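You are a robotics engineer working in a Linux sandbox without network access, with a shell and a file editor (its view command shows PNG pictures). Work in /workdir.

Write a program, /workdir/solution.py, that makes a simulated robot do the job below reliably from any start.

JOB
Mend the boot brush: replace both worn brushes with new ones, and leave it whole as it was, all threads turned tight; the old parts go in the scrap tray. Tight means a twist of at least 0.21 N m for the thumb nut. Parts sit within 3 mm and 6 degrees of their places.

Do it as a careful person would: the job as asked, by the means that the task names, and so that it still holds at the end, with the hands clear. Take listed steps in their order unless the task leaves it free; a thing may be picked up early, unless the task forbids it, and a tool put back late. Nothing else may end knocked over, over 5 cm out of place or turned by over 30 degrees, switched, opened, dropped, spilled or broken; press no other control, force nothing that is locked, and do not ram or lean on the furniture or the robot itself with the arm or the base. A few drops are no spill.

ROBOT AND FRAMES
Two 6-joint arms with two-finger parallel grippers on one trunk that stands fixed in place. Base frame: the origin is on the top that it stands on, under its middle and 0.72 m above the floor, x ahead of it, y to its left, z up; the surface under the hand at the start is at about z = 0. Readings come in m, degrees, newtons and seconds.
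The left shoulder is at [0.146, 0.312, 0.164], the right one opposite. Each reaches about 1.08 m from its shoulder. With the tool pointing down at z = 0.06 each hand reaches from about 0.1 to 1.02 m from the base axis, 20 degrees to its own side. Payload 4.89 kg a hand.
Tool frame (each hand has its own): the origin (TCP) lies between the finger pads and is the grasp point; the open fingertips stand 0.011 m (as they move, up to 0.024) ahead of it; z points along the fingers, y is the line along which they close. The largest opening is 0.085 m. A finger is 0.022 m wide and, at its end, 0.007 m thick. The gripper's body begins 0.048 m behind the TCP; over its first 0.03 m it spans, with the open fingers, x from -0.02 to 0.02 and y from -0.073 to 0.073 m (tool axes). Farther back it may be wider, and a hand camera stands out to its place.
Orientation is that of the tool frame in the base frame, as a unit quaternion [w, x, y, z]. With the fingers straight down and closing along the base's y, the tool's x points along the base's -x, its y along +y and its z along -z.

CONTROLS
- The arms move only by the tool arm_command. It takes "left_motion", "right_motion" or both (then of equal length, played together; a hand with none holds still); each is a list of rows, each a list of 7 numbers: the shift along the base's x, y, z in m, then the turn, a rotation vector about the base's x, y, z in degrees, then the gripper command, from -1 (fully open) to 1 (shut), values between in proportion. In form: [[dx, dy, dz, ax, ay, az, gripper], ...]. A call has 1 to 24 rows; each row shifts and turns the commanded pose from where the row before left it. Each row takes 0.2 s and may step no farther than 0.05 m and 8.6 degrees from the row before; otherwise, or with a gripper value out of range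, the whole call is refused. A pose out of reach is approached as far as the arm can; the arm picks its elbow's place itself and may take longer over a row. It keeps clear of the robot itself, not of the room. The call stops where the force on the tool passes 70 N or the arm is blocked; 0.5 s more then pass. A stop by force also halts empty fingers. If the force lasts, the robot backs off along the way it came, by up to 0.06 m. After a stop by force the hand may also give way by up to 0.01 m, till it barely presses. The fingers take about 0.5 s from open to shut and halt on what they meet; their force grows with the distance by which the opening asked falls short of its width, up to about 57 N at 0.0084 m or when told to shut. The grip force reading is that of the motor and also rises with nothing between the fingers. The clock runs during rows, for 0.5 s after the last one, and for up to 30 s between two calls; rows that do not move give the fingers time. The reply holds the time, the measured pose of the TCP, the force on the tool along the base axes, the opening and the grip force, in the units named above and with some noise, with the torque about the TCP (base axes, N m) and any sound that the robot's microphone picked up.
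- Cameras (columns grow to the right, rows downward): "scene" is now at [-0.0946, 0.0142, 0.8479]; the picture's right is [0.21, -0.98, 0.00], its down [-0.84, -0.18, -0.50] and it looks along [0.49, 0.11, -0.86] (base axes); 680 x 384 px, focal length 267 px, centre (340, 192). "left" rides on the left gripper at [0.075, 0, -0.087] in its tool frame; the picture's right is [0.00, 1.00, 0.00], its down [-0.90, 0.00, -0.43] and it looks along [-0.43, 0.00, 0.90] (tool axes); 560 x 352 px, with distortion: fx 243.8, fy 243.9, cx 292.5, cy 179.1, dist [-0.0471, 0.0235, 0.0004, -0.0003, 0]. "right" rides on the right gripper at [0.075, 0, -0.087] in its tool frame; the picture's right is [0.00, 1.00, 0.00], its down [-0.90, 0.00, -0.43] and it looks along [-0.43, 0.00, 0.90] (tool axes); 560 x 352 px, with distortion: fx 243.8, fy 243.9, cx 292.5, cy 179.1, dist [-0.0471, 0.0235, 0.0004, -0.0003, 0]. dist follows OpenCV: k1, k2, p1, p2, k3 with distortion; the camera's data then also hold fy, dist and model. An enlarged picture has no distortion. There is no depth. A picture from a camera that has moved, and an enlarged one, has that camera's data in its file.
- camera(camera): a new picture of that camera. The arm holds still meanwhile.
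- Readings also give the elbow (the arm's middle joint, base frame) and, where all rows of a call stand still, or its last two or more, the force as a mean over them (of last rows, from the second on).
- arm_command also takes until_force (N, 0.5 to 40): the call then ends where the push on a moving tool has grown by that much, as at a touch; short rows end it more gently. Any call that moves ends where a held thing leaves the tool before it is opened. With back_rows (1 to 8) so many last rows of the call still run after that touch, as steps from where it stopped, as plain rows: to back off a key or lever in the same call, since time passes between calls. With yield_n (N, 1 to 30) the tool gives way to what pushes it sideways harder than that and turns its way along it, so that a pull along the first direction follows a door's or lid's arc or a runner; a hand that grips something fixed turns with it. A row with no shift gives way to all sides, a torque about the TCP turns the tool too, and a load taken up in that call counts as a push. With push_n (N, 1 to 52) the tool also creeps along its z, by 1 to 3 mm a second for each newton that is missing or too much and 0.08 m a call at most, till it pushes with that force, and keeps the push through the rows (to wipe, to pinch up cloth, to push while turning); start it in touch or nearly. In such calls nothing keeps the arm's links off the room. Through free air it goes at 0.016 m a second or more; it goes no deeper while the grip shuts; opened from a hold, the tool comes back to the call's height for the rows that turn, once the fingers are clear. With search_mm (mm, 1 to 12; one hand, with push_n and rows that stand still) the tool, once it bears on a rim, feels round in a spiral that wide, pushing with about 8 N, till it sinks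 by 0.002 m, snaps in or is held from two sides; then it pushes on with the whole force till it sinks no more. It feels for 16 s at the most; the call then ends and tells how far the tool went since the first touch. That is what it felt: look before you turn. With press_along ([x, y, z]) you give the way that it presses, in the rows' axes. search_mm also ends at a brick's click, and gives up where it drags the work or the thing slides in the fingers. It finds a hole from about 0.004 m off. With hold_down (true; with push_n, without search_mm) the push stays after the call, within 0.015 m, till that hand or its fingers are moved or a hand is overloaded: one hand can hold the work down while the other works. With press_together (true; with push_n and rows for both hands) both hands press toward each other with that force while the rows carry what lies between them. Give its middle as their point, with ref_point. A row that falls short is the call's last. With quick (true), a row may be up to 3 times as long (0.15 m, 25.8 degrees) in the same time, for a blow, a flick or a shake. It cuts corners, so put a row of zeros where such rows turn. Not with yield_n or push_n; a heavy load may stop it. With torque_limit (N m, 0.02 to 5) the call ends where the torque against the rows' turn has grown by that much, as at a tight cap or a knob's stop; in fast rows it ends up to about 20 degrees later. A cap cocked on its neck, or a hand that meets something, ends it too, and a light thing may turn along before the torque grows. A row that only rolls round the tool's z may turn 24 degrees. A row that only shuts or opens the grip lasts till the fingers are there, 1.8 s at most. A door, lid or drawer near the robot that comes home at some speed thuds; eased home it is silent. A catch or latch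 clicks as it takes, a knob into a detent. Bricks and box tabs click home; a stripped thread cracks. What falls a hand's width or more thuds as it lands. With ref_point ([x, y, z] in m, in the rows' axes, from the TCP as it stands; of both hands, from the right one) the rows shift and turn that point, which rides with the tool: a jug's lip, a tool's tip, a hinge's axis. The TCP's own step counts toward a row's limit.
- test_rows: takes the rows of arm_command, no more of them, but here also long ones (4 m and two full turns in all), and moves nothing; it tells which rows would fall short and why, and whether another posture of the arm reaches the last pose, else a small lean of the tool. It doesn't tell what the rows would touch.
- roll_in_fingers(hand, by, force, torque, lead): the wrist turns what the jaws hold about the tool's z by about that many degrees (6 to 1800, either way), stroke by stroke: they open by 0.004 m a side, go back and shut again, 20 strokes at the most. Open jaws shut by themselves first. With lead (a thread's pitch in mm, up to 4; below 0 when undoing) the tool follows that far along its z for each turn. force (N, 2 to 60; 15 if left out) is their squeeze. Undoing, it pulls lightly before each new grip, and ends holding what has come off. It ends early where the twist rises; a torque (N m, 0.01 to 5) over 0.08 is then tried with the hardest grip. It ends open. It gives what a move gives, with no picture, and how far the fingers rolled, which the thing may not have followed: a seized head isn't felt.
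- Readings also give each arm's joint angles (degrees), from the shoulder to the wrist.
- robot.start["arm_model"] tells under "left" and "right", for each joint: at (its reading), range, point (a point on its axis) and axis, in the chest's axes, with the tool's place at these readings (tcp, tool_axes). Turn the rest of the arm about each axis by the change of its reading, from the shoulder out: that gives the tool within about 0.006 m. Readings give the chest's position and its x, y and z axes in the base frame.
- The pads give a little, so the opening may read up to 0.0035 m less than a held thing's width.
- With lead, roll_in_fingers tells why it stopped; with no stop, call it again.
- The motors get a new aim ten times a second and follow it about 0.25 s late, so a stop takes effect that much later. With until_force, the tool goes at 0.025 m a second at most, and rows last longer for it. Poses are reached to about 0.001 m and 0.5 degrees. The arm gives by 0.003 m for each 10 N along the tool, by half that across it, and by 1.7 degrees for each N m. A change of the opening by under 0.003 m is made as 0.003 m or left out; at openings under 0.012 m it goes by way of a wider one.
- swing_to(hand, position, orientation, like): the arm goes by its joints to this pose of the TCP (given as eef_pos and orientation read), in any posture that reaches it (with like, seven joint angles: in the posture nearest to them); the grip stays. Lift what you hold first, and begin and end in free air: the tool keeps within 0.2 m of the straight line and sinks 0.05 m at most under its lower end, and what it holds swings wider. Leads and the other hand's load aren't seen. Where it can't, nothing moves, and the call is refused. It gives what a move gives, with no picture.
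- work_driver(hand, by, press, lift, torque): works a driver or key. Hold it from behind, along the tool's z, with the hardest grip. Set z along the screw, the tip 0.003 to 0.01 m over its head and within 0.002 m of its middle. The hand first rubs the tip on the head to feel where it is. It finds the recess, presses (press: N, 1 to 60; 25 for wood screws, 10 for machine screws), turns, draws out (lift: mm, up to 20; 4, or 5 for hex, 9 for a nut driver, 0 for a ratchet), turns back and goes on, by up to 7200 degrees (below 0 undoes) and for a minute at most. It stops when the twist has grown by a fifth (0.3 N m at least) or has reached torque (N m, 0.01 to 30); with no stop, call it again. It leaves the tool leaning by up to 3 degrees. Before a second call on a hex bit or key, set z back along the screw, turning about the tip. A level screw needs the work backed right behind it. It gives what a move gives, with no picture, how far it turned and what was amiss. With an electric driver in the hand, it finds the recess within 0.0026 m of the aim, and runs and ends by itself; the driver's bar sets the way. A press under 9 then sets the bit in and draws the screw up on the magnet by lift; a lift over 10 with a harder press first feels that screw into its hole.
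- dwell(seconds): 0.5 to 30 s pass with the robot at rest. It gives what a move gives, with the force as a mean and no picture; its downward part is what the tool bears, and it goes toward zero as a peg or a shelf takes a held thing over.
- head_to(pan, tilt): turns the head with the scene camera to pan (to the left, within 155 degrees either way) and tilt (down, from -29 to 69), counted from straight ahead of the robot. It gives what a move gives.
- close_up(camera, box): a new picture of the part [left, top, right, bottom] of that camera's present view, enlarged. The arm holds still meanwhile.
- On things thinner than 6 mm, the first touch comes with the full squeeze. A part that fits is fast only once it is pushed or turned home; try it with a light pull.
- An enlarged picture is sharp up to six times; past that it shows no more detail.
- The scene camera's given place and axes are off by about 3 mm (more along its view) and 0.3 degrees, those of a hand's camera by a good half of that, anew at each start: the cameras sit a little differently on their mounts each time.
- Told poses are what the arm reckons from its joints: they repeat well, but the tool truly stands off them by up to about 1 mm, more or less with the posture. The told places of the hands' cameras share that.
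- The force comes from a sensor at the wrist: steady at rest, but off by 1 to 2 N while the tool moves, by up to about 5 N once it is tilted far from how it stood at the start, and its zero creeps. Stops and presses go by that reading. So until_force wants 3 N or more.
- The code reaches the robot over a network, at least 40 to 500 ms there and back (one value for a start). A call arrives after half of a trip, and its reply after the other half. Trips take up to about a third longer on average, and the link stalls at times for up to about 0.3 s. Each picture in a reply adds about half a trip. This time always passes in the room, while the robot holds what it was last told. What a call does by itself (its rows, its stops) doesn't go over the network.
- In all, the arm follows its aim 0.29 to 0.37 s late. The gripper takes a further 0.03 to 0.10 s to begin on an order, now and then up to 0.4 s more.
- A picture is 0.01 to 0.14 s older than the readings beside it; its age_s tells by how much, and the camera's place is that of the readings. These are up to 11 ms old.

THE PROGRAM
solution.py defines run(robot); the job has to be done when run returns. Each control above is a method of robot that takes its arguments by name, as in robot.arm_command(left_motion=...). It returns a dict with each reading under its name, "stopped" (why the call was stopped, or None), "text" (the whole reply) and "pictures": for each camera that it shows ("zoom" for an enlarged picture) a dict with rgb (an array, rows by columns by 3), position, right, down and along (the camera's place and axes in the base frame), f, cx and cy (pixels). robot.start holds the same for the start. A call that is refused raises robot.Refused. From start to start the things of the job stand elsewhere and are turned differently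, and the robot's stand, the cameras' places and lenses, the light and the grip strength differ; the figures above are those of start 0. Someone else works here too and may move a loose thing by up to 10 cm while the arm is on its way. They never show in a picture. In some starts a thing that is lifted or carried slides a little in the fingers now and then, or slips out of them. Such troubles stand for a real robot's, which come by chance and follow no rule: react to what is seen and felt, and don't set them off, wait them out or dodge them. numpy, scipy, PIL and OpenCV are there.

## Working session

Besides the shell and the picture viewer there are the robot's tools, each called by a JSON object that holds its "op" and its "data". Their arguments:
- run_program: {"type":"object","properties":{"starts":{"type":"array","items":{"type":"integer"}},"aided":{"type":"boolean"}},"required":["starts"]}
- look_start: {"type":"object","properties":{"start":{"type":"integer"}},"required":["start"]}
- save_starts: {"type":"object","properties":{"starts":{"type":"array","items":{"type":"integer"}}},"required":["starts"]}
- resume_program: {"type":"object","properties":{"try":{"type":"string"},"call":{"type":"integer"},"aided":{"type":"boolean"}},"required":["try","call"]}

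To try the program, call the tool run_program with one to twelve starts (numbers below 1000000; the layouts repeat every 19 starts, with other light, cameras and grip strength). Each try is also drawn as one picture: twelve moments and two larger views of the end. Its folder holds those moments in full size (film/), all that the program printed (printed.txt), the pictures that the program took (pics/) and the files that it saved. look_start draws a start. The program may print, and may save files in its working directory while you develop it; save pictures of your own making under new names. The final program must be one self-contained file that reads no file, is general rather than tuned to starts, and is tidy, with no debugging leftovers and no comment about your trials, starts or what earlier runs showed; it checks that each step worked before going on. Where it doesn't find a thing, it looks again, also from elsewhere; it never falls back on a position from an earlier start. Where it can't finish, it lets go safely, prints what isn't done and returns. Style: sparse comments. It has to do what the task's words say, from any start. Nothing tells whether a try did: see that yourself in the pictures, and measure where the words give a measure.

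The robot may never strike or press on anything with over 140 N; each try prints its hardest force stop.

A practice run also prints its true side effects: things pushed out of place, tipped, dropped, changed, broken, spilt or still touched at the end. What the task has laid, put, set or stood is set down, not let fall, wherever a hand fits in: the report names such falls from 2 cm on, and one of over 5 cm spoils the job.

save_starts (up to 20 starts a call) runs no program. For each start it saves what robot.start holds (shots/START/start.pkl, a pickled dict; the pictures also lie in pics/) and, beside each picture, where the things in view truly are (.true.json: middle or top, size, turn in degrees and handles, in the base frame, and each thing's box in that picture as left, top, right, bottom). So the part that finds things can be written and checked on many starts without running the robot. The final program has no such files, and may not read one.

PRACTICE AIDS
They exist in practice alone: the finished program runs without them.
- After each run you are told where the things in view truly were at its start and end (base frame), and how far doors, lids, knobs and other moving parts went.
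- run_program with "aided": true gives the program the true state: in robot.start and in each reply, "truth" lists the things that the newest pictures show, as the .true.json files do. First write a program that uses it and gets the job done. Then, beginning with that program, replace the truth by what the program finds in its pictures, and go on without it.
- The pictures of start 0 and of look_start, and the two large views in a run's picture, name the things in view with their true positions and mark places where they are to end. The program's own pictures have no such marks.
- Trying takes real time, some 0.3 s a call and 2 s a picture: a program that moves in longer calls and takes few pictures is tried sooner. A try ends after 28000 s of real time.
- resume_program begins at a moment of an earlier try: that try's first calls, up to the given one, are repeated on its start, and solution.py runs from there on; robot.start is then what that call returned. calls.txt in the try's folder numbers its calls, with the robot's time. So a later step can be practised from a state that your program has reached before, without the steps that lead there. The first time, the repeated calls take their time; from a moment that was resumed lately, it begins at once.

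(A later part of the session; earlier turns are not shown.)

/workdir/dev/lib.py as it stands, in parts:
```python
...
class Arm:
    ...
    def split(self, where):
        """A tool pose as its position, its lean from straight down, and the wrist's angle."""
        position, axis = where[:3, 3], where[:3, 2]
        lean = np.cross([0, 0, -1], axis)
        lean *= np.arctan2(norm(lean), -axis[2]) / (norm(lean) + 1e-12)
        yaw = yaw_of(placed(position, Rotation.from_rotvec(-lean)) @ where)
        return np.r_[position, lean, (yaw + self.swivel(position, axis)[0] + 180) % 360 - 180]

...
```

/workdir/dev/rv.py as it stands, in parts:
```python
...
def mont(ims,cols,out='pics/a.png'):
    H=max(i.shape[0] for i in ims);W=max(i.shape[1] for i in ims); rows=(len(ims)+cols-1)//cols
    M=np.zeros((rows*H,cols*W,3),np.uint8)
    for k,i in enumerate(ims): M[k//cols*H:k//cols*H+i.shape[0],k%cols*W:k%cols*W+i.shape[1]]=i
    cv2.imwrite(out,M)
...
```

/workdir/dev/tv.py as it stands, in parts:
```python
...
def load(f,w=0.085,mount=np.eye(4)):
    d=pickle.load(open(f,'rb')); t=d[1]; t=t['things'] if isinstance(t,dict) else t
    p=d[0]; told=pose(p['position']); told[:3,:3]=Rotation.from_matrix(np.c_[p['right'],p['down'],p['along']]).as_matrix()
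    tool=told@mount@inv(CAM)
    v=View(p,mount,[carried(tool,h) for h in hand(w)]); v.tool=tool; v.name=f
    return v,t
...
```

View /workdir/runs/021_start38/film.png

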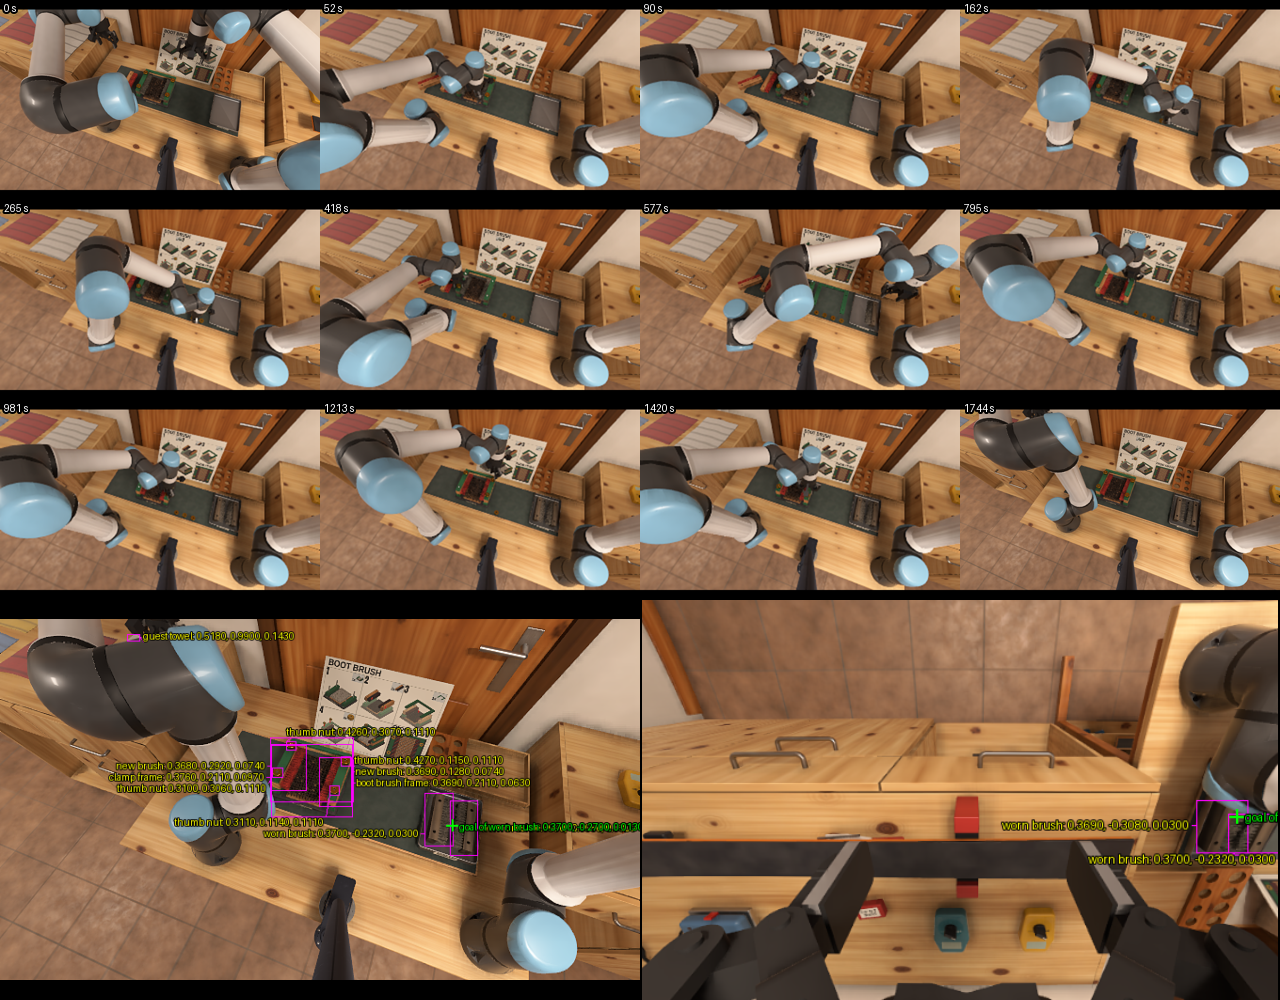

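```bash
cd /workdir && head -5 runs/021_start38/calls.txt | cut -c1-250; wc -l runs/021_start38/calls.txt; ls runs/021_start38/pics | wc -l; ls runs/021_start38/pics | sed -n 1,12p; cat dev/wides.py; cat dev/zooms.py
```

```text
1 1.6 s arm_command
2 7.6 s arm_command
3 8.8 s arm_command
4 10.6 s arm_command
5 12.2 s arm_command
773 runs/021_start38/calls.txt
294
000_left.json
000_left.png
000_right.json
000_right.png
000_scene.json
000_scene.png
007_left.json
007_left.png
010_left.json
010_left.png
017_zoom.json
017_zoom.png
import sys,glob,json,cv2,numpy as np
sys.path.insert(0,'/workdir/dev')
from rv import mont
ims=[]
run=sys.argv[1]; lo,hi=float(sys.argv[2]),float(sys.argv[3])
for f in sorted(glob.glob(f'runs/{run}/pics/*_left.json')):
    j=json.load(open(f)); p=np.array(j['position'])
    if lo<p[2]<hi:
        im=cv2.imread(f[:-5]+'.png'); im=cv2.resize(im,None,fx=.6,fy=.6,interpolation=cv2.INTER_AREA)
        for c,w in (((0,0,0),3),((255,255,255),1)): cv2.putText(im,run[-2:]+' '+f.split('/')[-1][:3]+' %.0f %.0f %.0f'%tuple(p*1000),(2,12),0,.4,c,w)
        ims.append(im)
print(len(ims)); mont(ims[:20],4)
import sys,glob,json,cv2,numpy as np
sys.path.insert(0,'/workdir/dev')
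from rv import mont
ims=[]
for run in sys.argv[1:]:
    for f in sorted(glob.glob(f'runs/{run}/pics/*_zoom.json')):
        j=json.load(open(f)); p=np.array(j['position']); a=np.array(j['along'])
        if abs(p[2]-0.266)<0.006:
            im=cv2.imread(f[:-5]+'.png'); im=cv2.resize(im,None,fx=.4,fy=.4,interpolation=cv2.INTER_AREA)
            cv2.putText(im,run[-2:]+' '+f.split('/')[-1][:3]+' %.0f %.0f'%tuple(p[:2]*1000),(2,12),0,.4,(0,0,0),3);cv2.putText(im,run[-2:]+' '+f.split('/')[-1][:3]+' %.0f %.0f'%tuple(p[:2]*1000),(2,12),0,.4,(255,255,255),1); ims.append(im)
print(len(ims)); mont(ims,8)
```

```bash
cd /workdir && cat dev/harness.py dev/x2.py dev/rv.py dev/sl dev/lg
```

```text
# ======== development harness ========
import pickle, time, os, sys, traceback
np.set_printoptions(precision=1, suppress=True, linewidth=250)
os.makedirs('v', exist_ok=True)
_H = dict(depth=0, t0=time.time(), n=0, calls=0, job=None, truth=None, pic=0)
def _log(*a):
    j = _H['job']; t = j.arm.state['time_s'] if j else 0
    with open('log.txt', 'a') as f: print(f"[{t:6.1f}|{time.time()-_H['t0']:5.0f}|c{_H['calls']}]" + ' ' * _H['depth'], *a, file=f)
def _P(T):
    if T is None: return 'None'
    R = T[:3, :3] if T[2, 2] > 0 else T[:3, :3] @ DOWN[:3, :3]
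    return f"{T[:3,3]*1000}{Rotation.from_matrix(R).as_euler('xyz', degrees=True)}" + ('' if T[2, 2] > 0 else 'v')
def _A(a):
    if isinstance(a, Thing): return f"{a.name}#{_H['job'].parts.index(a) if a in _H['job'].parts else ''}"
    if isinstance(a, np.ndarray): return _P(a) if a.shape == (4, 4) else str(a * 1000)
    if isinstance(a, (int, float, bool, np.floating, np.bool_)): return f'{a:.4g}'
    return '.' if a is not None else ''
def _wrap(name):
    f = getattr(Job, name)
    def g(self, *a, **k):
        _log(name, *map(_A, a)); _H['depth'] += 1
        try: return f(self, *a, **k)
        except Exception as e:
            if not getattr(e, 'seen', 0): _log('!!', repr(e)); e.seen = 1
            raise
        finally: _H['depth'] -= 1
    setattr(Job, name, g)
_QUIET = set('view view_of notice assembly move_frame clearance swept room follow go feel plan_grasp grasp_options suited seated over_seat wind attempt mend look_down __init__ berth finger_room lying seats slots nearest in_tray stand_over find_frame find_tray'.split())
for _n in list(vars(Job)):
    if callable(getattr(Job, _n)) and _n not in _QUIET and not _n.startswith('_'): _wrap(_n)
class _Robot:
    def __init__(s, r): s.r = r; s.start = r.start; s.Refused = r.Refused
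    def __getattr__(s, name):
        def call(**k):
            o = getattr(s.r, name)(**k); _H['calls'] += 1
            if o.get('truth'): _H['truth'] = o['truth']['things'] if isinstance(o['truth'], dict) else o['truth']
            if name == 'test_rows': _log('  test', o['text'][:150].replace('\n', ' '))
            elif 'left_eef_pos' in o:
                T = placed(o['left_eef_pos'], Rotation.from_quat(np.roll(o['left_orientation'], -1)))
                extra = [l[:170] for l in o['text'].split('\n') if l and not l.startswith(('left_', 'right_', 'chest', 'head', 'time_s', 'left joints', 'right joints', 'truth'))]
                _log('  >', len(k.get('left_motion', ())), {a: b for a, b in k.items() if 'motion' not in a} or '', _P(T), 'j', o['left_joint angles'][-1], 'F', o['left_force'], 'M', o['left_moment'], 'w', o['left_opening'], o['left_grip_force'], extra or '')
            return o
        return call
_vi = View.__init__
def _view_init(s, picture, where, blockers=()):
    _vi(s, picture, where, blockers); _H['pic'] += 1; s.id = _H['pic']; s.truth = _H['truth']; s.masks = []
    os.makedirs('v', exist_ok=True)
    p = dict(picture); p['rgb'] = cv2.imencode('.png', np.ascontiguousarray(picture['rgb'], np.uint8))[1]
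    pickle.dump((p, where, list(blockers), s.truth, 'where'), open(f'v/{s.id:03d}.pkl', 'wb'))
View.__init__ = _view_init
_wo = View.without
def _without(s, hulls):
    o = _wo(s, hulls); o.masks = s.masks + list(hulls); return o
View.without = _without
_fi = Fit.__init__
_NAMES = {id(NUT): 'thumb nut', id(CLAMP): 'clamp frame', id(NEW_BRUSH): 'new brush', id(WORN_BRUSH): 'worn brush', id(STUD): 'stud', id(TRAY): 'tray', id(BOARD): 'mat'}
def _fit_init(s, shape, views, guess, limits, seeds=2000, pivot=None, clearance=None):
    _fi(s, shape, views, guess, limits, seeds, pivot, clearance); _H['n'] += 1
    j = _H['job']; obst = None if clearance is None else [(t.name, t.pose) for t in [j.frame, j.tray] + j.parts + list(clearance.keywords.get('also', ())) if t.pose is not None and t is not clearance.keywords['skip'] and t is not j.load]
    name = _NAMES.get(id(shape), 'frame'); tr = [x for x in (views[-1].truth or []) if x['name'] == name]
    c = carried(s.pose, [0.007 * (name == 'clamp frame'), 0, 0]); e = ''
    if tr:
        x = min(tr, key=lambda x: norm(c - x['centre'])); e = f"err {(c - x['centre'])*1000} yaw {x['yaw']} tilt {x['tilt']}"
    _log(f"  FIT{_H['n']} v{[v.id for v in views]} {name} {_P(s.pose)} val {s.value:.2f} e {s.edge:.2f} l {s.look:.2f} b {s.breadth:.2f}", e)
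    pickle.dump(dict(name=name, shape=vars(shape) if name == 'frame' else None, views=[(v.id, v.masks) for v in views], guess=guess, limits=limits, pivot=pivot, seeds=seeds, obst=obst, pose=s.pose, value=s.value), open(f"v/fit{_H['n']:03d}.pkl", 'wb'))
Fit.__init__ = _fit_init
_ji = Job.__init__
def _job_init(s, robot):
    _ji(s, robot); _H['job'] = s
Job.__init__ = _job_init
_at = Job.attempt
def _attempt(s, step, *parts):
    d = {k: v for k, v in vars(s).items() if k in ('eye', 'mount', 'drift')}
    d['things'] = [{k: v for k, v in vars(t).items() if k not in ('kind', 'shape')} for t in [s.mat, s.frame, s.tray] + s.parts]
    pickle.dump(d, open(f"v/state{_H['calls']:04d}.pkl", 'wb'))
    return _at(s, step, *parts)
Job.attempt = _attempt
_run = run
def run(robot):
    try: _run(_Robot(robot))
    except Exception: _log(traceback.format_exc()); print('CRASH', traceback.format_exc()[-200:])

# practice only: lets go of the load once in each step, somewhere on its way
_D = dict(armed=False, left=None, rng=None)
_at2 = Job.attempt
def _attempt2(s, step, *parts):
    if _D['rng'] is None: _D['rng'] = np.random.default_rng(int(s.lens['rgb'].sum()))
    _D['armed'] = bool(parts) and step.__name__ != 'tighten' and _D['rng'].random() < (0.9 if parts[0].kind is not NUT_KIND else 0.15 if step.__name__ == 'take_off' else 0.6); _D['left'] = int(_D['rng'].integers(0, 7))
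    return _at2(s, step, *parts)
Job.attempt = _attempt2
_pl = Arm.play
def _play2(s, rows, **guard):
    j = _H['job']
    if _D['armed'] and j.load and not guard and norm(np.sum(rows, 0)[:2]) > 0.03:
        if _D['left'] < len(rows):
            k = _D['left']; _D['armed'] = False; _log('DROP', j.load.name, 'row', k, 'of', len(rows))
            g = 1 - 2 * min(WIDEST, s.opening + 0.016) / WIDEST
            rows = list(rows) + [np.zeros(6)] * 7
            rows = [[*map(float, r), g if k <= i < k + 4 else 1] for i, r in enumerate(rows)]
            for first in range(0, len(rows), 24): s.state.update(s.robot.arm_command(left_motion=rows[first:first + 24]))
            return True
        _D['left'] -= len(rows)
    return _pl(s, rows, **guard)
Arm.play = _play2
import sys,pickle,glob,time; sys.path.insert(0,'/workdir/dev'); sys.dont_write_bytecode=True
from lib import *
import lib
np.set_printoptions(precision=2,suppress=True,linewidth=220)
SH={'thumb nut':NUT,'clamp frame':CLAMP,'new brush':NEW_BRUSH,'worn brush':WORN_BRUSH,'stud':STUD,'tray':TRAY,'mat':BOARD}
def getview(run,i,mount=None):
    p,m,bl,t,*new=pickle.load(open(f'{run}/v/{i:03d}.pkl','rb')); p=dict(p); p['rgb']=cv2.imdecode(p['rgb'],1)
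    v=View(p,m if new else told_pose(p)@m,bl); v.truth=t; v.name=f'{run[5:]} v{i}'; v.mount=m; return v
def getfit(run,i):
    d=pickle.load(open(f'{run}/v/fit{i:03d}.pkl','rb'))
    if d['shape']: sh=Shape(8); vars(sh).update(d['shape']); d['shape']=sh
    else: d['shape']=SH[d['name']]
    d['vs']=[getview(run,k).without(m) if m else getview(run,k) for k,m in d['views']]; d['id']=i; d['run']=run; return d
def getmat(run): return pickle.load(open(sorted(glob.glob(f'{run}/v/state*.pkl'))[-1],'rb'))['things'][0]['pose']
def refit(d,**k):
    d={**d,**k}; cl=None
    if d.get('obst'):
        if not any(n=='mat' for n,T in d['obst']): d['obst']=d['obst']+[('mat',getmat(d['run']))]
        S={**SH,'clamp':CLAMP,'frame':FRAME,'scrap tray':TRAY}
        cl=lambda P:np.min([S[n].distance(carried(inv(T),P)) for n,T in d['obst']],0)
    return Fit(d['shape'],d['vs'],d['guess'],d['limits'],d['seeds'],d['pivot'],cl)
def draw(v,items,sc=1,mask=True,text=''):
    im=v.rgb[:,:,::-1].copy()
    if mask: im[~v.free]=im[~v.free]*0.7+np.array([60,0,0])
    im=cv2.resize(im,None,fx=sc,fy=sc,interpolation=cv2.INTER_CUBIC)
    for sh,T in items:
        pt,found,n,st=v.match_edges(sh,T,1.5)
        if not len(pt): continue
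        sp=v.project(carried(T,pt))[0]
        for s,f,q in zip(sp,found,st):
            ok=q>0.4 and norm(s-f)<1
            cv2.circle(im,tuple((((s+0.5)*sc-0.5)*16).astype(int)),14,(255,255,0) if ok else (255,0,255),-1,cv2.LINE_AA,4)
    cv2.putText(im,v.name+' '+text,(3,12),0,0.4,(0,0,0),3); cv2.putText(im,v.name+' '+text,(3,12),0,0.4,(255,255,255),1)
    return im
def mont(ims,cols,out='pics/a.png'):
    H=max(i.shape[0] for i in ims);W=max(i.shape[1] for i in ims); rows=(len(ims)+cols-1)//cols
    M=np.zeros((rows*H,cols*W,3),np.uint8)
    for k,i in enumerate(ims): M[k//cols*H:k//cols*H+i.shape[0],k%cols*W:k%cols*W+i.shape[1]]=i
    cv2.imwrite(out,M)
def eul(T): return Rotation.from_matrix(T[:3,:3]).as_euler('xyz',degrees=True)
def desc(F): return f'{F.pose[:3,3]*1000} {eul(F.pose)} val {F.value:.2f} edge {F.edge:.2f} look {F.look:.2f} br {F.breadth:.2f}'
if __name__=='__main__':
    ims=[]
    for a in sys.argv[1:]:
        if a.startswith('runs'): run=a.rstrip('/'); continue
        if a[0]=='v': ims.append(draw(getview(run,int(a[1:])),[],mask=False)); continue
        d=getfit(run,int(a)); ims+=[draw(v,[(d['shape'],d['pose'])],text=f"fit{a} {d['value']:.2f}") for v in d['vs']]
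    mont(ims,min(3,len(ims)))
#!/bin/bash
# short log: drops, troubles and the best of each group of fits in a search
python - "$@" <<'P'
import sys,re
for run in sys.argv[1:]:
    print('==',run); L=open(f'/workdir/runs/{run}/log.txt').read().split('\n'); grp=None
    def flush():
        global grp
        if grp:
            v=[float(re.search(r'val +(-?[\d.]+)',g).group(1)) for g in grp]; b=grp[v.index(max(v))]
            print('   ',re.sub(r'\[ ','[',re.sub(r' +',' ',b[b.index('FIT'):]))[:150].replace('thumb ',''),v)
        grp=None
    for l in L:
        if grp is not None and 'FIT' in l: grp.append(l); continue
        flush()
        if ' identify ' in l: grp=[]
        elif any(k in l for k in ('DROP','!!',' search ',' press_home','Traceback')): print(re.sub(r' +',' ',re.sub(r'\|[ \d]*\|','|',l))[:120])
P
#!/bin/bash
# lg run pattern nth lines
awk -v p="$2" -v n="${3:-1}" -v L="${4:-40}" '$0~p{c++; if(c==n)on=1} on&&k++<L' runs/$1/log.txt | sed "s/ F \[/ F[/; s/, /,/g; s/  */ /g; s/|[ 0-9]*|/|/; s/\[ /[/g; s/ \]/]/g; s/'until_force': /uf/; s/'torque_limit': /tl/; s/stopped in row/stop/; s/(left hand): the force on the tool changed.*/ touch/; s/(left hand): the torque.*/ torque/" | cut -c1-${W:-175}
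```

```bash
cd /workdir && python - <<'P'
import glob,json,numpy as np
calls={int(l.split()[0]):l.split()[1] for l in open('runs/021_start38/calls.txt')}
for f in sorted(glob.glob('runs/021_start38/pics/*.json')):
    n=int(f.split('/')[-1][:3]); j=json.load(open(f))
    if n in calls and 560<float(calls[n])<1000: print(f.split('/')[-1][:-5],calls[n],np.round(np.array(j['position'])*1000).astype(int),end=' | ')
P
```

```text
222_zoom 571.3 [277 -49 170] | 224_zoom 573.0 [275 -45 154] | 228_zoom 585.2 [274 -45 169] | 233_left 592.0 [469 115 246] | 242_left 613.7 [ 493 -129  171] | 244_left 615.4 [ 492 -129  150] | 248_left 623.2 [ 492 -129  165] | 253_left 631.2 [443 128 219] | 261_left 645.3 [ 443 -304  181] | 263_left 648.7 [ 442 -302  162] | 267_left 657.0 [ 441 -302  177] | 273_left 669.6 [ 369 -241  380] | 275_left 672.6 [ 368 -107  380] | 280_left 677.3 [292 292 219] | 289_left 701.1 [ 294 -232  180] | 291_left 707.1 [ 296 -232  161] | 295_left 715.4 [ 298 -232  176] | 300_left 726.9 [ 369 -241  380] | 302_left 730.4 [ 370 -108  380] | 308_left 739.4 [313 415 173] | 310_left 741.5 [296 414 172] | 317_zoom 757.0 [312 174 266] | 319_zoom 759.9 [428 175 266] | 322_left 763.8 [445 128 260] | 324_left 771.2 [445 127 240] | 326_left 773.2 [445 128 241] | 333_left 788.2 [445 128 221] | 339_left 796.2 [377 496 172] | 347_zoom 808.5 [310 365 266] | 351_zoom 814.4 [426 365 266] | 355_left 822.5 [293 290 260] | 357_left 825.5 [295 291 241] | 359_left 828.1 [296 290 242] | 361_left 832.1 [295 292 242] | 369_left 848.9 [295 292 220] | 375_left 862.1 [ 492 -128  165] | 382_zoom 873.1 [431 142 265] | 384_zoom 875.5 [314 142 265] | 387_left 879.8 [469 113 254] | 390_left 884.7 [469 114 234] | 392_left 886.5 [469 113 234] | 394_left 891.1 [470 114 236] | 401_left 903.1 [468 114 248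] | 408_left 910.6 [465 336 252] | 413_left 921.2 [464 336 252] | 419_left 930.3 [360 399 500] | 421_left 934.9 [ 360 -120  500] | 424_left 940.7 [368 211 374] | 428_left 946.6 [ 370 -239  300] | 430_left 948.9 [ 369 -232  300] | 433_zoom 954.5 [ 300 -138  288] | 435_zoom 957.3 [300 -82 288] | 437_zoom 964.1 [300 -26 288] | 439_zoom 966.2 [300  28 288] | 444_left 986.4 [317 295 259] | 
```

```bash
cd /workdir && python - <<'P'
import sys,cv2
sys.path.insert(0,'dev')
from rv import mont
ims=[]
for n in (387,394,401,408,413,424):
    im=cv2.imread(f'runs/021_start38/pics/{n}_left.png'); cv2.putText(im,str(n),(3,14),0,.5,(255,255,255),2); ims.append(im)
mont(ims,3)
P
sed -n 385,425p runs/021_start38/calls.txt | tr '\n' ';'
```

```text
385 877.4 s arm_command;386 877.9 s close_up;387 879.8 s arm_command;388 880.2 s close_up;389 882.3 s arm_command;390 884.7 s arm_command;391 886.1 s arm_command;392 886.5 s camera;393 888.3 s arm_command;394 891.1 s arm_command;395 892.5 s arm_command;396 895.5 s arm_command;397 896.7 s arm_command;398 899.2 s arm_command;399 899.7 s close_up;400 902.6 s arm_command;401 903.1 s close_up;402 904.6 s arm_command;403 906.0 s arm_command;404 906.4 s camera;405 908.1 s arm_command;406 908.5 s camera;407 910.2 s arm_command;408 910.6 s camera;409 912.4 s arm_command;410 912.8 s camera;411 916.1 s arm_command;412 919.8 s arm_command;413 921.2 s arm_command;414 922.6 s arm_command;415 923.1 s camera;416 925.0 s arm_command;417 928.4 s arm_command;418 929.9 s arm_command;419 930.3 s close_up;420 932.1 s arm_command;421 934.9 s arm_command;422 937.0 s arm_command;423 938.8 s arm_command;424 940.7 s arm_command;425 943.2 s arm_command;
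```

View /workdir/pics/a.png

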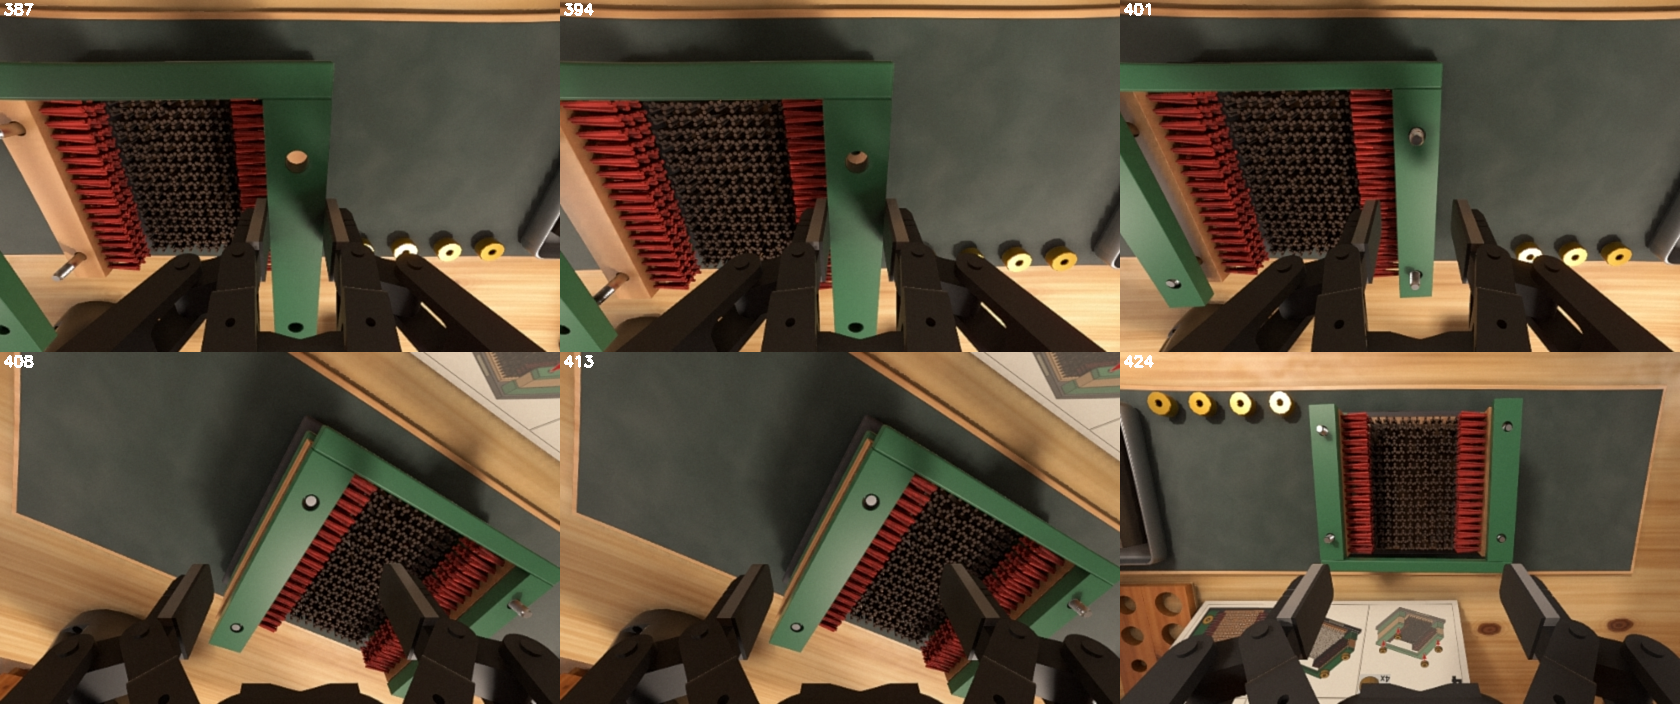

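```bash
cd /workdir && dev/sl 018_start35 | tail -60 | cut -c1-200
```

```text
== 018_start35
[ 221.6|c95] DROP thumb nut row 6 of 7
[ 225.5|c96] !! Trouble('the thumb nut slipped out of the fingers')
[ 261.6|c115] search thumb nut#6
    FIT28 v[20, 21] nut [264.8 -47.1 24.7][88.7 -75.9 33.2]v val 0.96 e 0.64 l 0.63 b 0.07 err [-3.2 -2.1 1.7] yaw 29.0 tilt 90 [0.53, 0.53, 0.95, 0.69, 0.78, 0.96]
    FIT31 v[22, 23] nut [267.3 -45.7 21.1][88.5 -74.7 30.9]v val 1.01 e 0.63 l 0.76 b 0.14 err [-0.7 -0.7 -1.9] yaw 29.0 tilt 90 [0.53, 0.53, 1.01, 0.66, 0.65, 1.01]
[ 319.4|c155] search thumb nut#6
    FIT38 v[27, 28] nut [368.2 -43.6 15.9][-0.2 -0.1 -104.8] val 1.20 e 0.77 l 0.85 b 0.48 err [-1.8 -1.6 -1.1] yaw -74.0 tilt 0 [1.2, 1.08, 0.82, 1.18, 1.08, 1.16]
    FIT44 v[29, 30] nut [368.8 -43. 17.5][-0.2 0.2 -14.7] val 1.21 e 0.92 l 0.57 b 0.46 err [-1.2 -1. 0.5] yaw -74.0 tilt 0 [1.21, 1.01, 0.74, 1.21, 0.85, 0.81]
[ 365.4|c175] !! Trouble('the fingers missed the thumb nut')
[ 401.5|c193] search thumb nut#6
    FIT56 v[37, 38] nut [314.5 -125.8 17.9][0.1 -0.2 -120.1] val 1.15 e 0.82 l 0.67 b 0.48 err [-2.5 -0.8 0.9] yaw -59.0 tilt 0 [1.15, 1.02, 0.81, 1.15, 1.02, 1.09]
    FIT65 v[39, 40] nut [315.7 -125.4 16.8][-0.9 -2.4 1.2] val 1.05 e 0.72 l 0.66 b 0.42 err [-1.3 -0.4 -0.2] yaw -59.0 tilt 0 [1.04, 0.89, 0.74, 1.05, 0.88, 0.78]
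[ 537.1|c249] DROP thumb nut row 1 of 10
[ 541.2|c250] !! Trouble('the thumb nut slipped out of the fingers')
[ 576.9|c270] search thumb nut#7
    FIT81 v[52, 53] nut [260.9 -85.9 19.2][89.5 -75. 134.1]v val 0.76 e 0.46 l 0.60 b 0.27 err [1.9 2.1 2.2] yaw -60.0 tilt 0 [0.57, 0.56, 0.76, 0.66, 0.17, 0.67]
    FIT87 v[54, 55] nut [263.8 -91.1 18.1][87. 75. -118.2] val 0.58 e 0.27 l 0.63 b 0.10 err [4.8 -3.1 1.1] yaw -60.0 tilt 0 [0.35, 0.41, 0.58, 0.47, 0.56, 0.58]
    FIT93 v[56, 57] nut [259.6 -89.5 18.3][88.7 74.9 -115.6] val 0.86 e 0.39 l 0.94 b 0.28 err [0.6 -1.5 1.3] yaw -60.0 tilt 0 [0.66, 0.68, 0.86, 0.21, 0.05, 0.86]
    FIT102 v[58, 59] nut [262.4 -91.7 35.6][59.2 57.3 -28.2] val 0.60 e 0.31 l 0.58 b 0.25 err [3.4 -3.7 18.6] yaw -60.0 tilt 0 [0.36, 0.41, 0.58, 0.53, 0.51, 0.6]
    FIT106 v[60, 61] nut [408.8 268.2 93.8][-1. 1.3 -45.1] val 1.05 e 0.71 l 0.88 b 0.46 err [-1.2 -0.8 -0.2] yaw -15.0 tilt 0 [0.54, 0.64, 0.39, 1.05, 1.01, 0.95]
    FIT113 v[62, 63] nut [409.2 268.6 96.4][-0.1 0.2 -135.4]v val 0.94 e 0.49 l 0.89 b 0.46 err [-0.8 -0.4 2.4] yaw -15.0 tilt 0 [0.49, 0.44, 0.61, 0.8, 0.94, 0.82]
[ 692.4|c348] search thumb nut#7
    FIT120 v[67, 68] nut [363.8 -33.5 23.3][88.1 75. -179.1] val 1.13 e 0.76 l 0.73 b 0.14 err [-2.2 -5.5 0.3] yaw -179.0 tilt 90 [0.54, 0.55, 1.13, 0.09, 0.22, 1.1]
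    FIT129 v[69, 70] nut [364.8 -28.9 23. ][87.5 88. -1.4] val 1.03 e 0.69 l 0.68 b 0.14 err [-1.2 -0.9 -0. ] yaw -179.0 tilt 90 [0.52, 0.5, 0.98, 0.65, 0.78, 1.03]
[ 750.1|c397] search thumb nut#7
    FIT133 v[74, 75] nut [366.8 -24.7 16.7][0. -0.2 101.4] val 1.15 e 0.74 l 0.82 b 0.48 err [-2.2 -1.7 -0.3] yaw 163.0 tilt 0 [1.15, 1.02, 0.87, 1.15, 1.04, 1.14]
    FIT139 v[76, 77] nut [367.5 -24.1 17.1][0.2 -0.1 132.6] val 1.18 e 0.88 l 0.59 b 0.45 err [-1.5 -1.1 0.1] yaw 163.0 tilt 0 [1.18, 0.99, 0.74, 1.18, 0.85, 0.8]
[ 888.7|c459] DROP thumb nut row 1 of 11
[ 893.0|c460] !! Trouble('the thumb nut slipped out of the fingers')
[ 928.8|c482] search thumb nut#8
    FIT160 v[91, 92] nut [261. -86.2 19. ][89.1 -75. 135.1]v val 0.75 e 0.43 l 0.64 b 0.25 err [2. 1.8 2. ] yaw -60.0 tilt 0 [0.6, 0.58, 0.75, 0.66, 0.35, 0.72]
    FIT168 v[93, 94] nut [258.2 -87.9 32.8][-7.7 1.6 -31.1]v val 0.60 e 0.25 l 0.70 b 0.50 err [-0.8 0.1 15.8] yaw -60.0 tilt 0 [0.31, 0.39, 0.57, 0.52, 0.6, 0.59]
    FIT174 v[95, 96] nut [302.8 274.5 97. ][-4.7 -3.8 171.7]v val 0.96 e 0.58 l 0.75 b 0.48 err [-1.2 -0.5 3. ] yaw -5.0 tilt 0 [0.57, 0.31, 0.39, 0.95, 0.96, 0.87]
    FIT180 v[97, 98] nut [303.4 274.5 97.6][0. -0.9 -155.3]v val 1.03 e 0.61 l 0.83 b 0.49 err [-0.6 -0.5 3.6] yaw -5.0 tilt 0 [0.51, 0.49, 0.64, 1.0, 1.03, 0.85]
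[1014.9|c543] search thumb nut#8
    FIT187 v[102, 103] nut [364.2 -33.3 22.9][89.9 -75. 2.4]v val 1.07 e 0.75 l 0.64 b 0.13 err [-1.8 -5.3 -0.1] yaw -179.0 tilt 90 [0.55, 0.59, 1.07, 0.19, 0.21, 1.07]
    FIT196 v[104, 105] nut [365. -28.6 23.4][83.3 88.7 -5.6] val 1.03 e 0.70 l 0.66 b 0.15 err [-1. -0.6 0.4] yaw -179.0 tilt 90 [0.51, 0.48, 0.96, 0.68, 0.77, 1.03]
[1073.2|c592] search thumb nut#8
    FIT200 v[109, 110] nut [367.3 -25. 15.7][-0.1 0.2 13.6] val 1.18 e 0.77 l 0.81 b 0.48 err [-1.7 -1. -1.3] yaw -165.0 tilt 0 [1.18, 1.06, 0.87, 1.16, 1.05, 1.15]
    FIT206 v[111, 112] nut [368.3 -24.5 16.8][-0.3 -0.1 -105.5] val 1.07 e 0.78 l 0.59 b 0.42 err [-0.7 -0.5 -0.2] yaw -165.0 tilt 0 [1.07, 0.91, 0.72, 1.07, 0.88, 0.79]
[1143.9|c631] DROP clamp row 4 of 7
[1148.2|c632] !! Trouble('the clamp slipped out of the fingers')
[1164.8|c642] search clamp#0
    FIT220 v[120, 121] clamp frame [386.7 73.6 57.7][23.1 0.4 -1.1] val 1.25 e 0.81 l 0.87 b 0.36 err [-1.3 -0.6 -0.4] yaw -91.0 tilt 23 [0.52, 1.25]
    FIT222 v[122, 123] clamp frame [386.4 73.5 57.9][23.3 0.3 -1.1] val 1.26 e 0.82 l 0.88 b 0.33 err [-1.6 -0.6 -0.1] yaw -91.0 tilt 23 [0.46, 1.26]
[1232.7|c727] !! Trouble('the clamp slipped out of the fingers')
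[1233.1|c728] !! Trouble('a move was cut short')
[1247.1|c737] search clamp#0
    FIT233 v[133, 134] clamp frame [387.7 79.9 57.2][23. 0.4 -2.1] val 1.25 e 0.82 l 0.88 b 0.36 err [-1.4 -1.3 -0.9] yaw -92.0 tilt 23 [0.54, 1.25]
    FIT235 v[135, 136] clamp frame [387.8 79.9 58. ][23.1 0.4 -2.1] val 1.23 e 0.80 l 0.86 b 0.34 err [-1.2 -1.4 -0. ] yaw -92.0 tilt 23 [0.47, 1.23]
[1316.5|c822] !! Trouble('there is no free place for the clamp')
[1316.5|c822] !! Trouble('there is no free place for the clamp')
[1354.2|c832] search clamp#0
    FIT246 v[146, 147] clamp frame [387.9 80.8 57.8][23.2 0.4 -2.1] val 1.24 e 0.80 l 0.87 b 0.35 err [-2.1 -1.5 -0.3] yaw -92.0 tilt 23 [0.5, 1.24]
    FIT248 v[148, 149] clamp frame [388.4 80.7 57.3][23. 0.3 -2.1] val 1.24 e 0.81 l 0.86 b 0.34 err [-1.6 -1.5 -0.7] yaw -92.0 tilt 23 [0.5, 1.24]
[1418.4|c917] !! Trouble('there is no free place for the clamp')
[1418.4|c917] !! Trouble('there is no free place for the clamp')
```

```bash
cd /workdir && grep -v ' test ' runs/018_start35/log.txt > /tmp/l35.txt; awk '/FIT222/{on=1} on&&k++<34' /tmp/l35.txt | sed "s/ F \[/ F[/; s/, /,/g; s/  */ /g; s/|[ 0-9]*|/|/; s/\[ /[/g; s/ \]/]/g" | cut -c1-60 | tail -3;  awk '/take_hold clamp/{c++} c==2&&k++<32' /tmp/l35.txt | sed "s/ F \[/ F[/; s/, /,/g; s/  */ /g; s/|[ 0-9]*|/|/; s/\[ /[/g; s/ \]/]/g; s/'until_force': /uf/" | cut -c1-215
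```

```text
[1211.8|c666] observe thumb nut#8
[1211.8|c667] FIT228 v[129] thumb nut [258.8 27.2 18.][-0.2 
[1211.8|c667] take_off clamp#0
[1211.8|c667] take_hold clamp#0 .
[1211.8|c667] approach clamp#0 . 32.3
[1211.8|c694] > 1 [349.9 27.4 184.4][0.1 14.9 -0.1]v j 32.4 F[0.4,-0.5,0.4] M [0.06,0.0,0.02] w 0.0281 0.1 
[1216.4|c694] travel [477.4 10.1 99.5][-0.4 23.3 -91.3]v
[1216.4|c695] > 12 [477.6 9.2 184.5][-0.4 23.3 -91.2]v j -49.9 F[-1.2,-1.2,1.1] M [0.06,-0.13,-0.05] w 0.0281 0.1 
[1219.5|c696] > 3 [477.6 9.3 100.][-0.3 23.4 -91.1]v j -49.8 F[-0.9,-0.4,1.7] M [-0.06,-0.1,-0.04] w 0.0281 0.0 
[1220.8|c696] observe clamp#0
[1220.8|c697] FIT229 v[130] clamp frame [387.1 74.6 57.3][23.3 0.3 -1.2] val 1.25 e 0.76 l 0.98 b 0.43 err [-0.9 0.4 -0.8] yaw -91.0 tilt 23
[1220.8|c724] > 1 [478.2 15. 90.1][-0.3 23.4 -91.1]v j -50.3 F[-0.8,-1.1,1.6] M [0.05,-0.08,-0.03] w 0.0281 0.0 
[1227.3|c725] > 9 {uf8} [478.4 27.9 57.2][-0.3 23.4 -91.1]v j -51.2 F[-0.6,-0.3,1.8] M [-0.08,-0.04,-0.03] w 0.0281 0.1 
[1229.9|c726] > 1 [478.3 27.9 57.2][-0.1 23.4 -91.1]v j -51.2 F[-0.9,-0.5,1.9] M [-0.03,-0.16,-0.1] w 0.0141 44.3 
[1231.0|c726] lift clamp#0
[1231.0|c727] > 4 {uf9} [478.3 28.1 72.9][-0.3 23.4 -91.1]v j -51.2 F[-0.9,-1.0,0.8] M [0.06,-0.09,-0.05] w 0.0034 3.0 
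[1232.7|c727] !! Trouble('the clamp slipped out of the fingers')
[1232.7|c727] let_go
[1232.7|c727] release
[1232.7|c728] > 2 [478.4 28.5 72.4][-0.3 23.4 -91.1]v j -51.2 F[-0.7,-0.6,0.5] M [0.05,-0.05,-0.02] w 0.0 35.3 ['stopped in row 1 (left hand): the held thing left the tool; the commanded pose is now the measured one
[1233.1|c728] !! Trouble('a move was cut short')
[1233.1|c728] let_go
[1233.1|c728] release
[1233.1|c729] > 1 [478.3 28.5 72.3][-0.3 23.4 -91.1]v j -51.2 F[-1.0,-0.8,1.1] M [0.03,-0.1,-0.04] w 0.0099 0.1 
[1234.2|c730] > 2 [478. 10.7 113.6][-0.3 23.4 -91.1]v j -50.0 F[-0.9,-0.9,1.6] M [0.01,-0.07,-0.05] w 0.0099 0.0 
[1235.3|c730] take_stock .
[1235.3|c730] survey
[1235.3|c730] travel [410.6 400.8 396.1][0. 15. 0.]v
[1235.3|c731] > 4 [477.5 10.9 250.1][-0.3 23.3 -91.1]v j -50.0 F[-0.7,-0.8,1.3] M [0.03,-0.06,-0.05] w 0.0099 0.1 
[1236.8|c732] > 14 [410.7 402. 249.7][-0.3 15.2 0.2]v j -15.8 F[0.3,-0.4,0.8] M [0.04,-0.01,0.04] w 0.0099 0.1 
[1240.3|c733] > 4 [410.4 400.2 396.3][0. 14.9 0.]v j -15.7 F[0.6,-0.5,0.1] M [0.04,0.08,0.02] w 0.0099 0.0 
[1241.8|c734] > 1 [410.5 400.2 396.][0. 15.1 0.]v j -15.6 F[0.7,-0.5,0.4] M [0.04,0.09,0.02] w 0.0851 0.0 
[1243.3|c735] travel [410.6 -119.2 396.1][0. 15. 0.]v
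[1243.3|c736] > 13 [410.2 -119.3 395.4][0.3 14.9 0.1]v j 40.4 F[0.2,-0.2,1.5] M [0.0,-0.05,0.03] w 0.0851 0.1 
[1247.1|c737] FIT230 v[131,132] frame [366.8 214.3 9.][0. 0. -0.3] val 1.01 e 0.66 l 0.70 b 0.43 
```

```bash
cd /workdir && python dev/rv.py runs/018_start35 v133 v134 v135 && python - <<'P'
import cv2
a=cv2.imread('/workdir/pics/a.png'); print(a.shape)
P
```

```text
(352, 1680, 3)
```

View /workdir/pics/a.png

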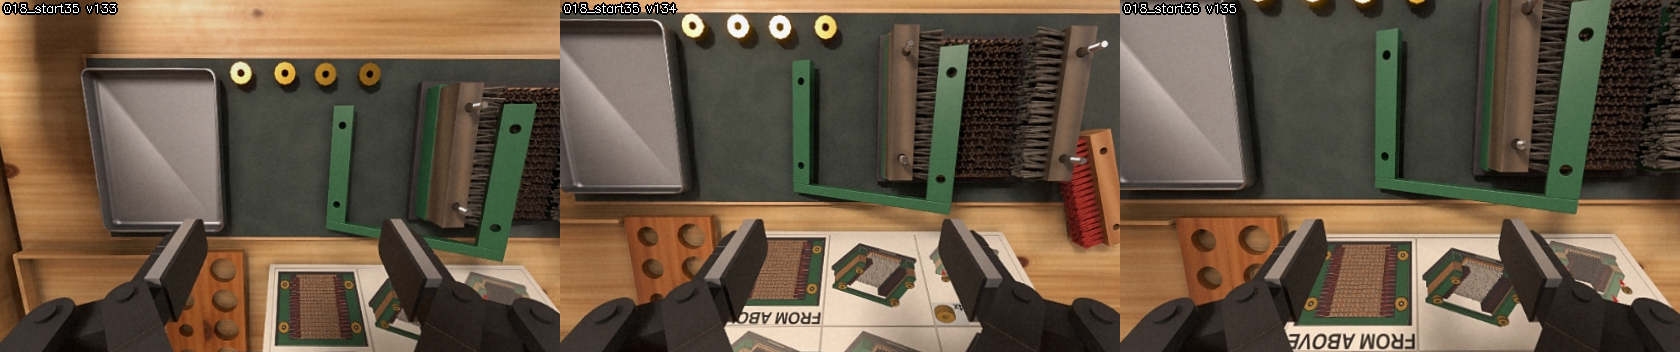

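```bash
cd /workdir && awk '/take_hold clamp/{c++} c==3&&k++<26' /tmp/l35.txt | sed "s/ F \[/ F[/; s/, /,/g; s/  */ /g; s/|[ 0-9]*|/|/; s/\[ /[/g; s/ \]/]/g; s/'until_force': /uf/" | cut -c1-190; grep -n "FIT23[0-9]\|FIT24[0-9]" /tmp/l35.txt | sed 's/  */ /g' | cut -c1-170; ls runs/018_start35/v/state*
```

```text
[1295.3|c762] take_hold clamp#0 .
[1295.3|c762] approach clamp#0 . 32.3
[1295.3|c789] > 1 [351.1 28.1 183.4][0.1 14.9 -0.1]v j 32.3 F[0.9,-0.9,0.4] M [0.12,0.08,0.04] w 0.0285 0.0 
[1299.9|c789] travel [477.7 15. 99.6][-0.4 23.1 -92.3]v
[1299.9|c790] > 12 [476.8 14.9 183.7][-0.4 23.1 -92.1]v j -51.3 F[-0.9,-0.3,2.2] M [-0.1,-0.07,-0.03] w 0.0285 0.0 
[1303.8|c791] > 3 [477.4 14.9 99.6][-0.4 23.2 -92.2]v j -51.3 F[-0.9,-0.3,2.5] M [-0.12,-0.08,-0.02] w 0.0285 0.1 
[1305.1|c791] observe clamp#0
[1305.1|c792] FIT242 v[143] clamp frame [388.5 80.6 57.7][23.2 0.2 -2.1] val 1.23 e 0.76 l 0.94 b 0.44 err [-0.5 -0.7 -0.4] yaw -92.0 tilt 23
[1305.1|c819] > 1 [478. 19.3 90.4][-0.4 23.2 -92.2]v j -51.7 F[-0.7,-0.6,1.9] M [-0.04,-0.03,-0.02] w 0.0285 0.1 
[1311.4|c820] > 9 {uf8} [479.1 33.3 57.8][-0.4 23.2 -92.2]v j -52.8 F[-0.5,-0.7,1.9] M [-0.04,-0.04,0.01] w 0.0285 0.1 
[1313.9|c821] > 1 [479.1 33.2 57.9][-0.4 23.1 -92.1]v j -52.7 F[-0.4,-0.5,2.1] M [0.0,-0.14,-0.05] w 0.0141 43.7 
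[1315.0|c821] lift clamp#0
[1315.0|c822] > 4 {uf9} [479.4 33.3 73.1][-0.1 23. -92.]v j -52.8 F[-1.0,-0.6,-1.1] M [-0.09,-0.23,-0.04] w 0.0141 44.1 
[1316.5|c822] set_aside
[1316.5|c822] free_spot
[1316.5|c822] !! Trouble('there is no free place for the clamp')
[1316.5|c822] let_go
[1316.5|c822] set_aside
[1316.5|c822] free_spot
[1316.5|c822] !! Trouble('there is no free place for the clamp')
[1316.5|c823] > 17 {uf5} [479.6 33.9 58.3][-0.2 23.1 -92.1]v j -52.8 F[-0.7,-0.4,0.8] M [-0.12,-0.15,0.0] w 0.0141 43.5 ["stopped in row 6 (left hand): the force on the tool changed by as mu
[1340.2|c823] release
[1340.2|c824] > 1 [479.6 33.9 58.4][-0.2 23.1 -92.1]v j -52.8 F[-0.4,-0.6,2.3] M [-0.07,0.0,0.01] w 0.0243 0.0 
[1341.3|c825] > 2 [478.5 15.2 99.5][-0.2 23.1 -92.1]v j -51.4 F[-0.9,-0.8,0.9] M [0.04,-0.06,-0.02] w 0.0243 0.0 
[1342.4|c825] take_stock .
[1342.4|c825] survey
1100:[1247.1| 2497|c737] FIT230 v[131, 132] frame [366.8 214.3 9. ][ 0. 0. -0.3] val 1.01 e 0.66 l 0.70 b 0.43 
1101:[1247.1| 2498|c737] FIT231 v[131, 132] tray [ 367.1 -271.3 9. ][0. 0. 0.5] val 1.08 e 0.64 l 0.88 b 0.47 
1109:[1253.5| 2512|c742] FIT232 v[133, 134] clamp frame [ 380.2 -105.5 14.8][-0.1 -0.8 -2.4] val 0.54 e 0.37 l 0.34 b 0.27 err [ -8.8 -186.8 -43.1] yaw -92.0 tilt 23
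1110:[1253.5| 2515|c742] FIT233 v[133, 134] clamp frame [387.7 79.9 57.2][23. 0.4 -2.1] val 1.25 e 0.82 l 0.88 b 0.36 err [-1.4 -1.3 -0.9] yaw -92.0 tilt 23
1118:[1266.3| 2535|c748] FIT234 v[135, 136] clamp frame [389.9 80.2 18.9][ -2. 1.5 -96.5] val 0.47 e 0.27 l 0.42 b 0.40 err [ -6.9 -7.7 -39.3] yaw -92.0 tilt 23
1119:[1266.3| 2538|c748] FIT235 v[135, 136] clamp frame [387.8 79.9 58. ][23.1 0.4 -2.1] val 1.23 e 0.80 l 0.86 b 0.34 err [-1.2 -1.4 -0. ] yaw -92.0 tilt 23
1125:[1277.0| 2552|c751] FIT236 v[137] new brush [326.9 576.8 23.8][ 1. 4.2 139.6] val 1.37 e 0.91 l 0.93 b 0.23 err [-0.1 -0.2 -1.2] yaw -131.0 tilt 6
1130:[1282.0| 2560|c753] FIT237 v[138] new brush [479.1 411.1 25.7][ 0.1 -1.1 -160.6] val 1.31 e 0.94 l 0.75 b 0.23 err [-0.9 -1.9 -0.3] yaw -70.0 tilt 0
1136:[1289.9| 2569|c756] FIT238 v[139] thumb nut [ 257.9 -148.7 17.8][ 0.5 0.1 118.4] val 1.21 e 0.95 l 0.54 b 0.49 err [-1.1 -0.7 0.8] yaw -1.0 tilt 0
1141:[1291.7| 2573|c758] FIT239 v[140] thumb nut [258. -88.6 17.9][0. 0.5 0.2] val 1.24 e 0.95 l 0.59 b 0.50 err [-1. -0.6 0.9] yaw -60.0 tilt 0
1146:[1293.4| 2576|c760] FIT240 v[141] thumb nut [259.5 -33.4 18. ][ 0.3 -0.2 120.2] val 1.24 e 0.94 l 0.59 b 0.49 err [-0.5 -0.4 1. ] yaw 150.0 tilt 0
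1151:[1295.3| 2579|c762] FIT241 v[142] thumb nut [259.2 26.5 18. ][ -0.2 -0.2 -120.3] val 1.23 e 0.93 l 0.59 b 0.50 err [-0.8 -0.5 1. ] yaw 180.0 tilt 0
1161:[1305.1| 2596|c792] FIT242 v[143] clamp frame [388.5 80.6 57.7][23.2 0.2 -2.1] val 1.23 e 0.76 l 0.94 b 0.44 err [-0.5 -0.7 -0.4] yaw -92.0 tilt 23
1187:[1354.2| 2688|c832] FIT243 v[144, 145] frame [366.8 214. 9. ][ 0. 0. -0.2] val 0.97 e 0.63 l 0.67 b 0.42 
1188:[1354.2| 2690|c832] FIT244 v[144, 145] tray [ 367.4 -274.8 9. ][ 0. 0. -0.] val 1.05 e 0.57 l 0.94 b 0.47 
1196:[1361.1| 2702|c837] FIT245 v[146, 147] clamp frame [ 412.4 -104.6 19.6][-0.9 -0.9 -0.1] val 0.50 e 0.36 l 0.29 b 0.41 err [ 22.4 -186.6 -38.3] yaw -92.0 tilt 23
1197:[1361.1| 2705|c837] FIT246 v[146, 147] clamp frame [387.9 80.8 57.8][23.2 0.4 -2.1] val 1.24 e 0.80 l 0.87 b 0.35 err [-2.1 -1.5 -0.3] yaw -92.0 tilt 23
1205:[1371.7| 2722|c843] FIT247 v[148, 149] clamp frame [401.8 98.8 19.6][ -2.3 0.2 -93.5] val 0.50 e 0.34 l 0.31 b 0.44 err [ 4.4 9.8 -38.4] yaw -92.0 tilt 23
1206:[1371.7| 2725|c843] FIT248 v[148, 149] clamp frame [388.4 80.7 57.3][23. 0.3 -2.1] val 1.24 e 0.81 l 0.86 b 0.34 err [-1.6 -1.5 -0.7] yaw -92.0 tilt 23
1212:[1382.1| 2739|c846] FIT249 v[150] new brush [326.9 576.6 24. ][ 1. 4. 139.6] val 1.38 e 0.91 l 0.93 b 0.23 err [-0.1 -0.4 -1. ] yaw -131.0 tilt 6
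runs/018_start35/v/state0000.pkl
runs/018_start35/v/state0002.pkl
runs/018_start35/v/state0031.pkl
runs/018_start35/v/state0067.pkl
runs/018_start35/v/state0222.pkl
runs/018_start35/v/state0427.pkl
runs/018_start35/v/state0622.pkl
```

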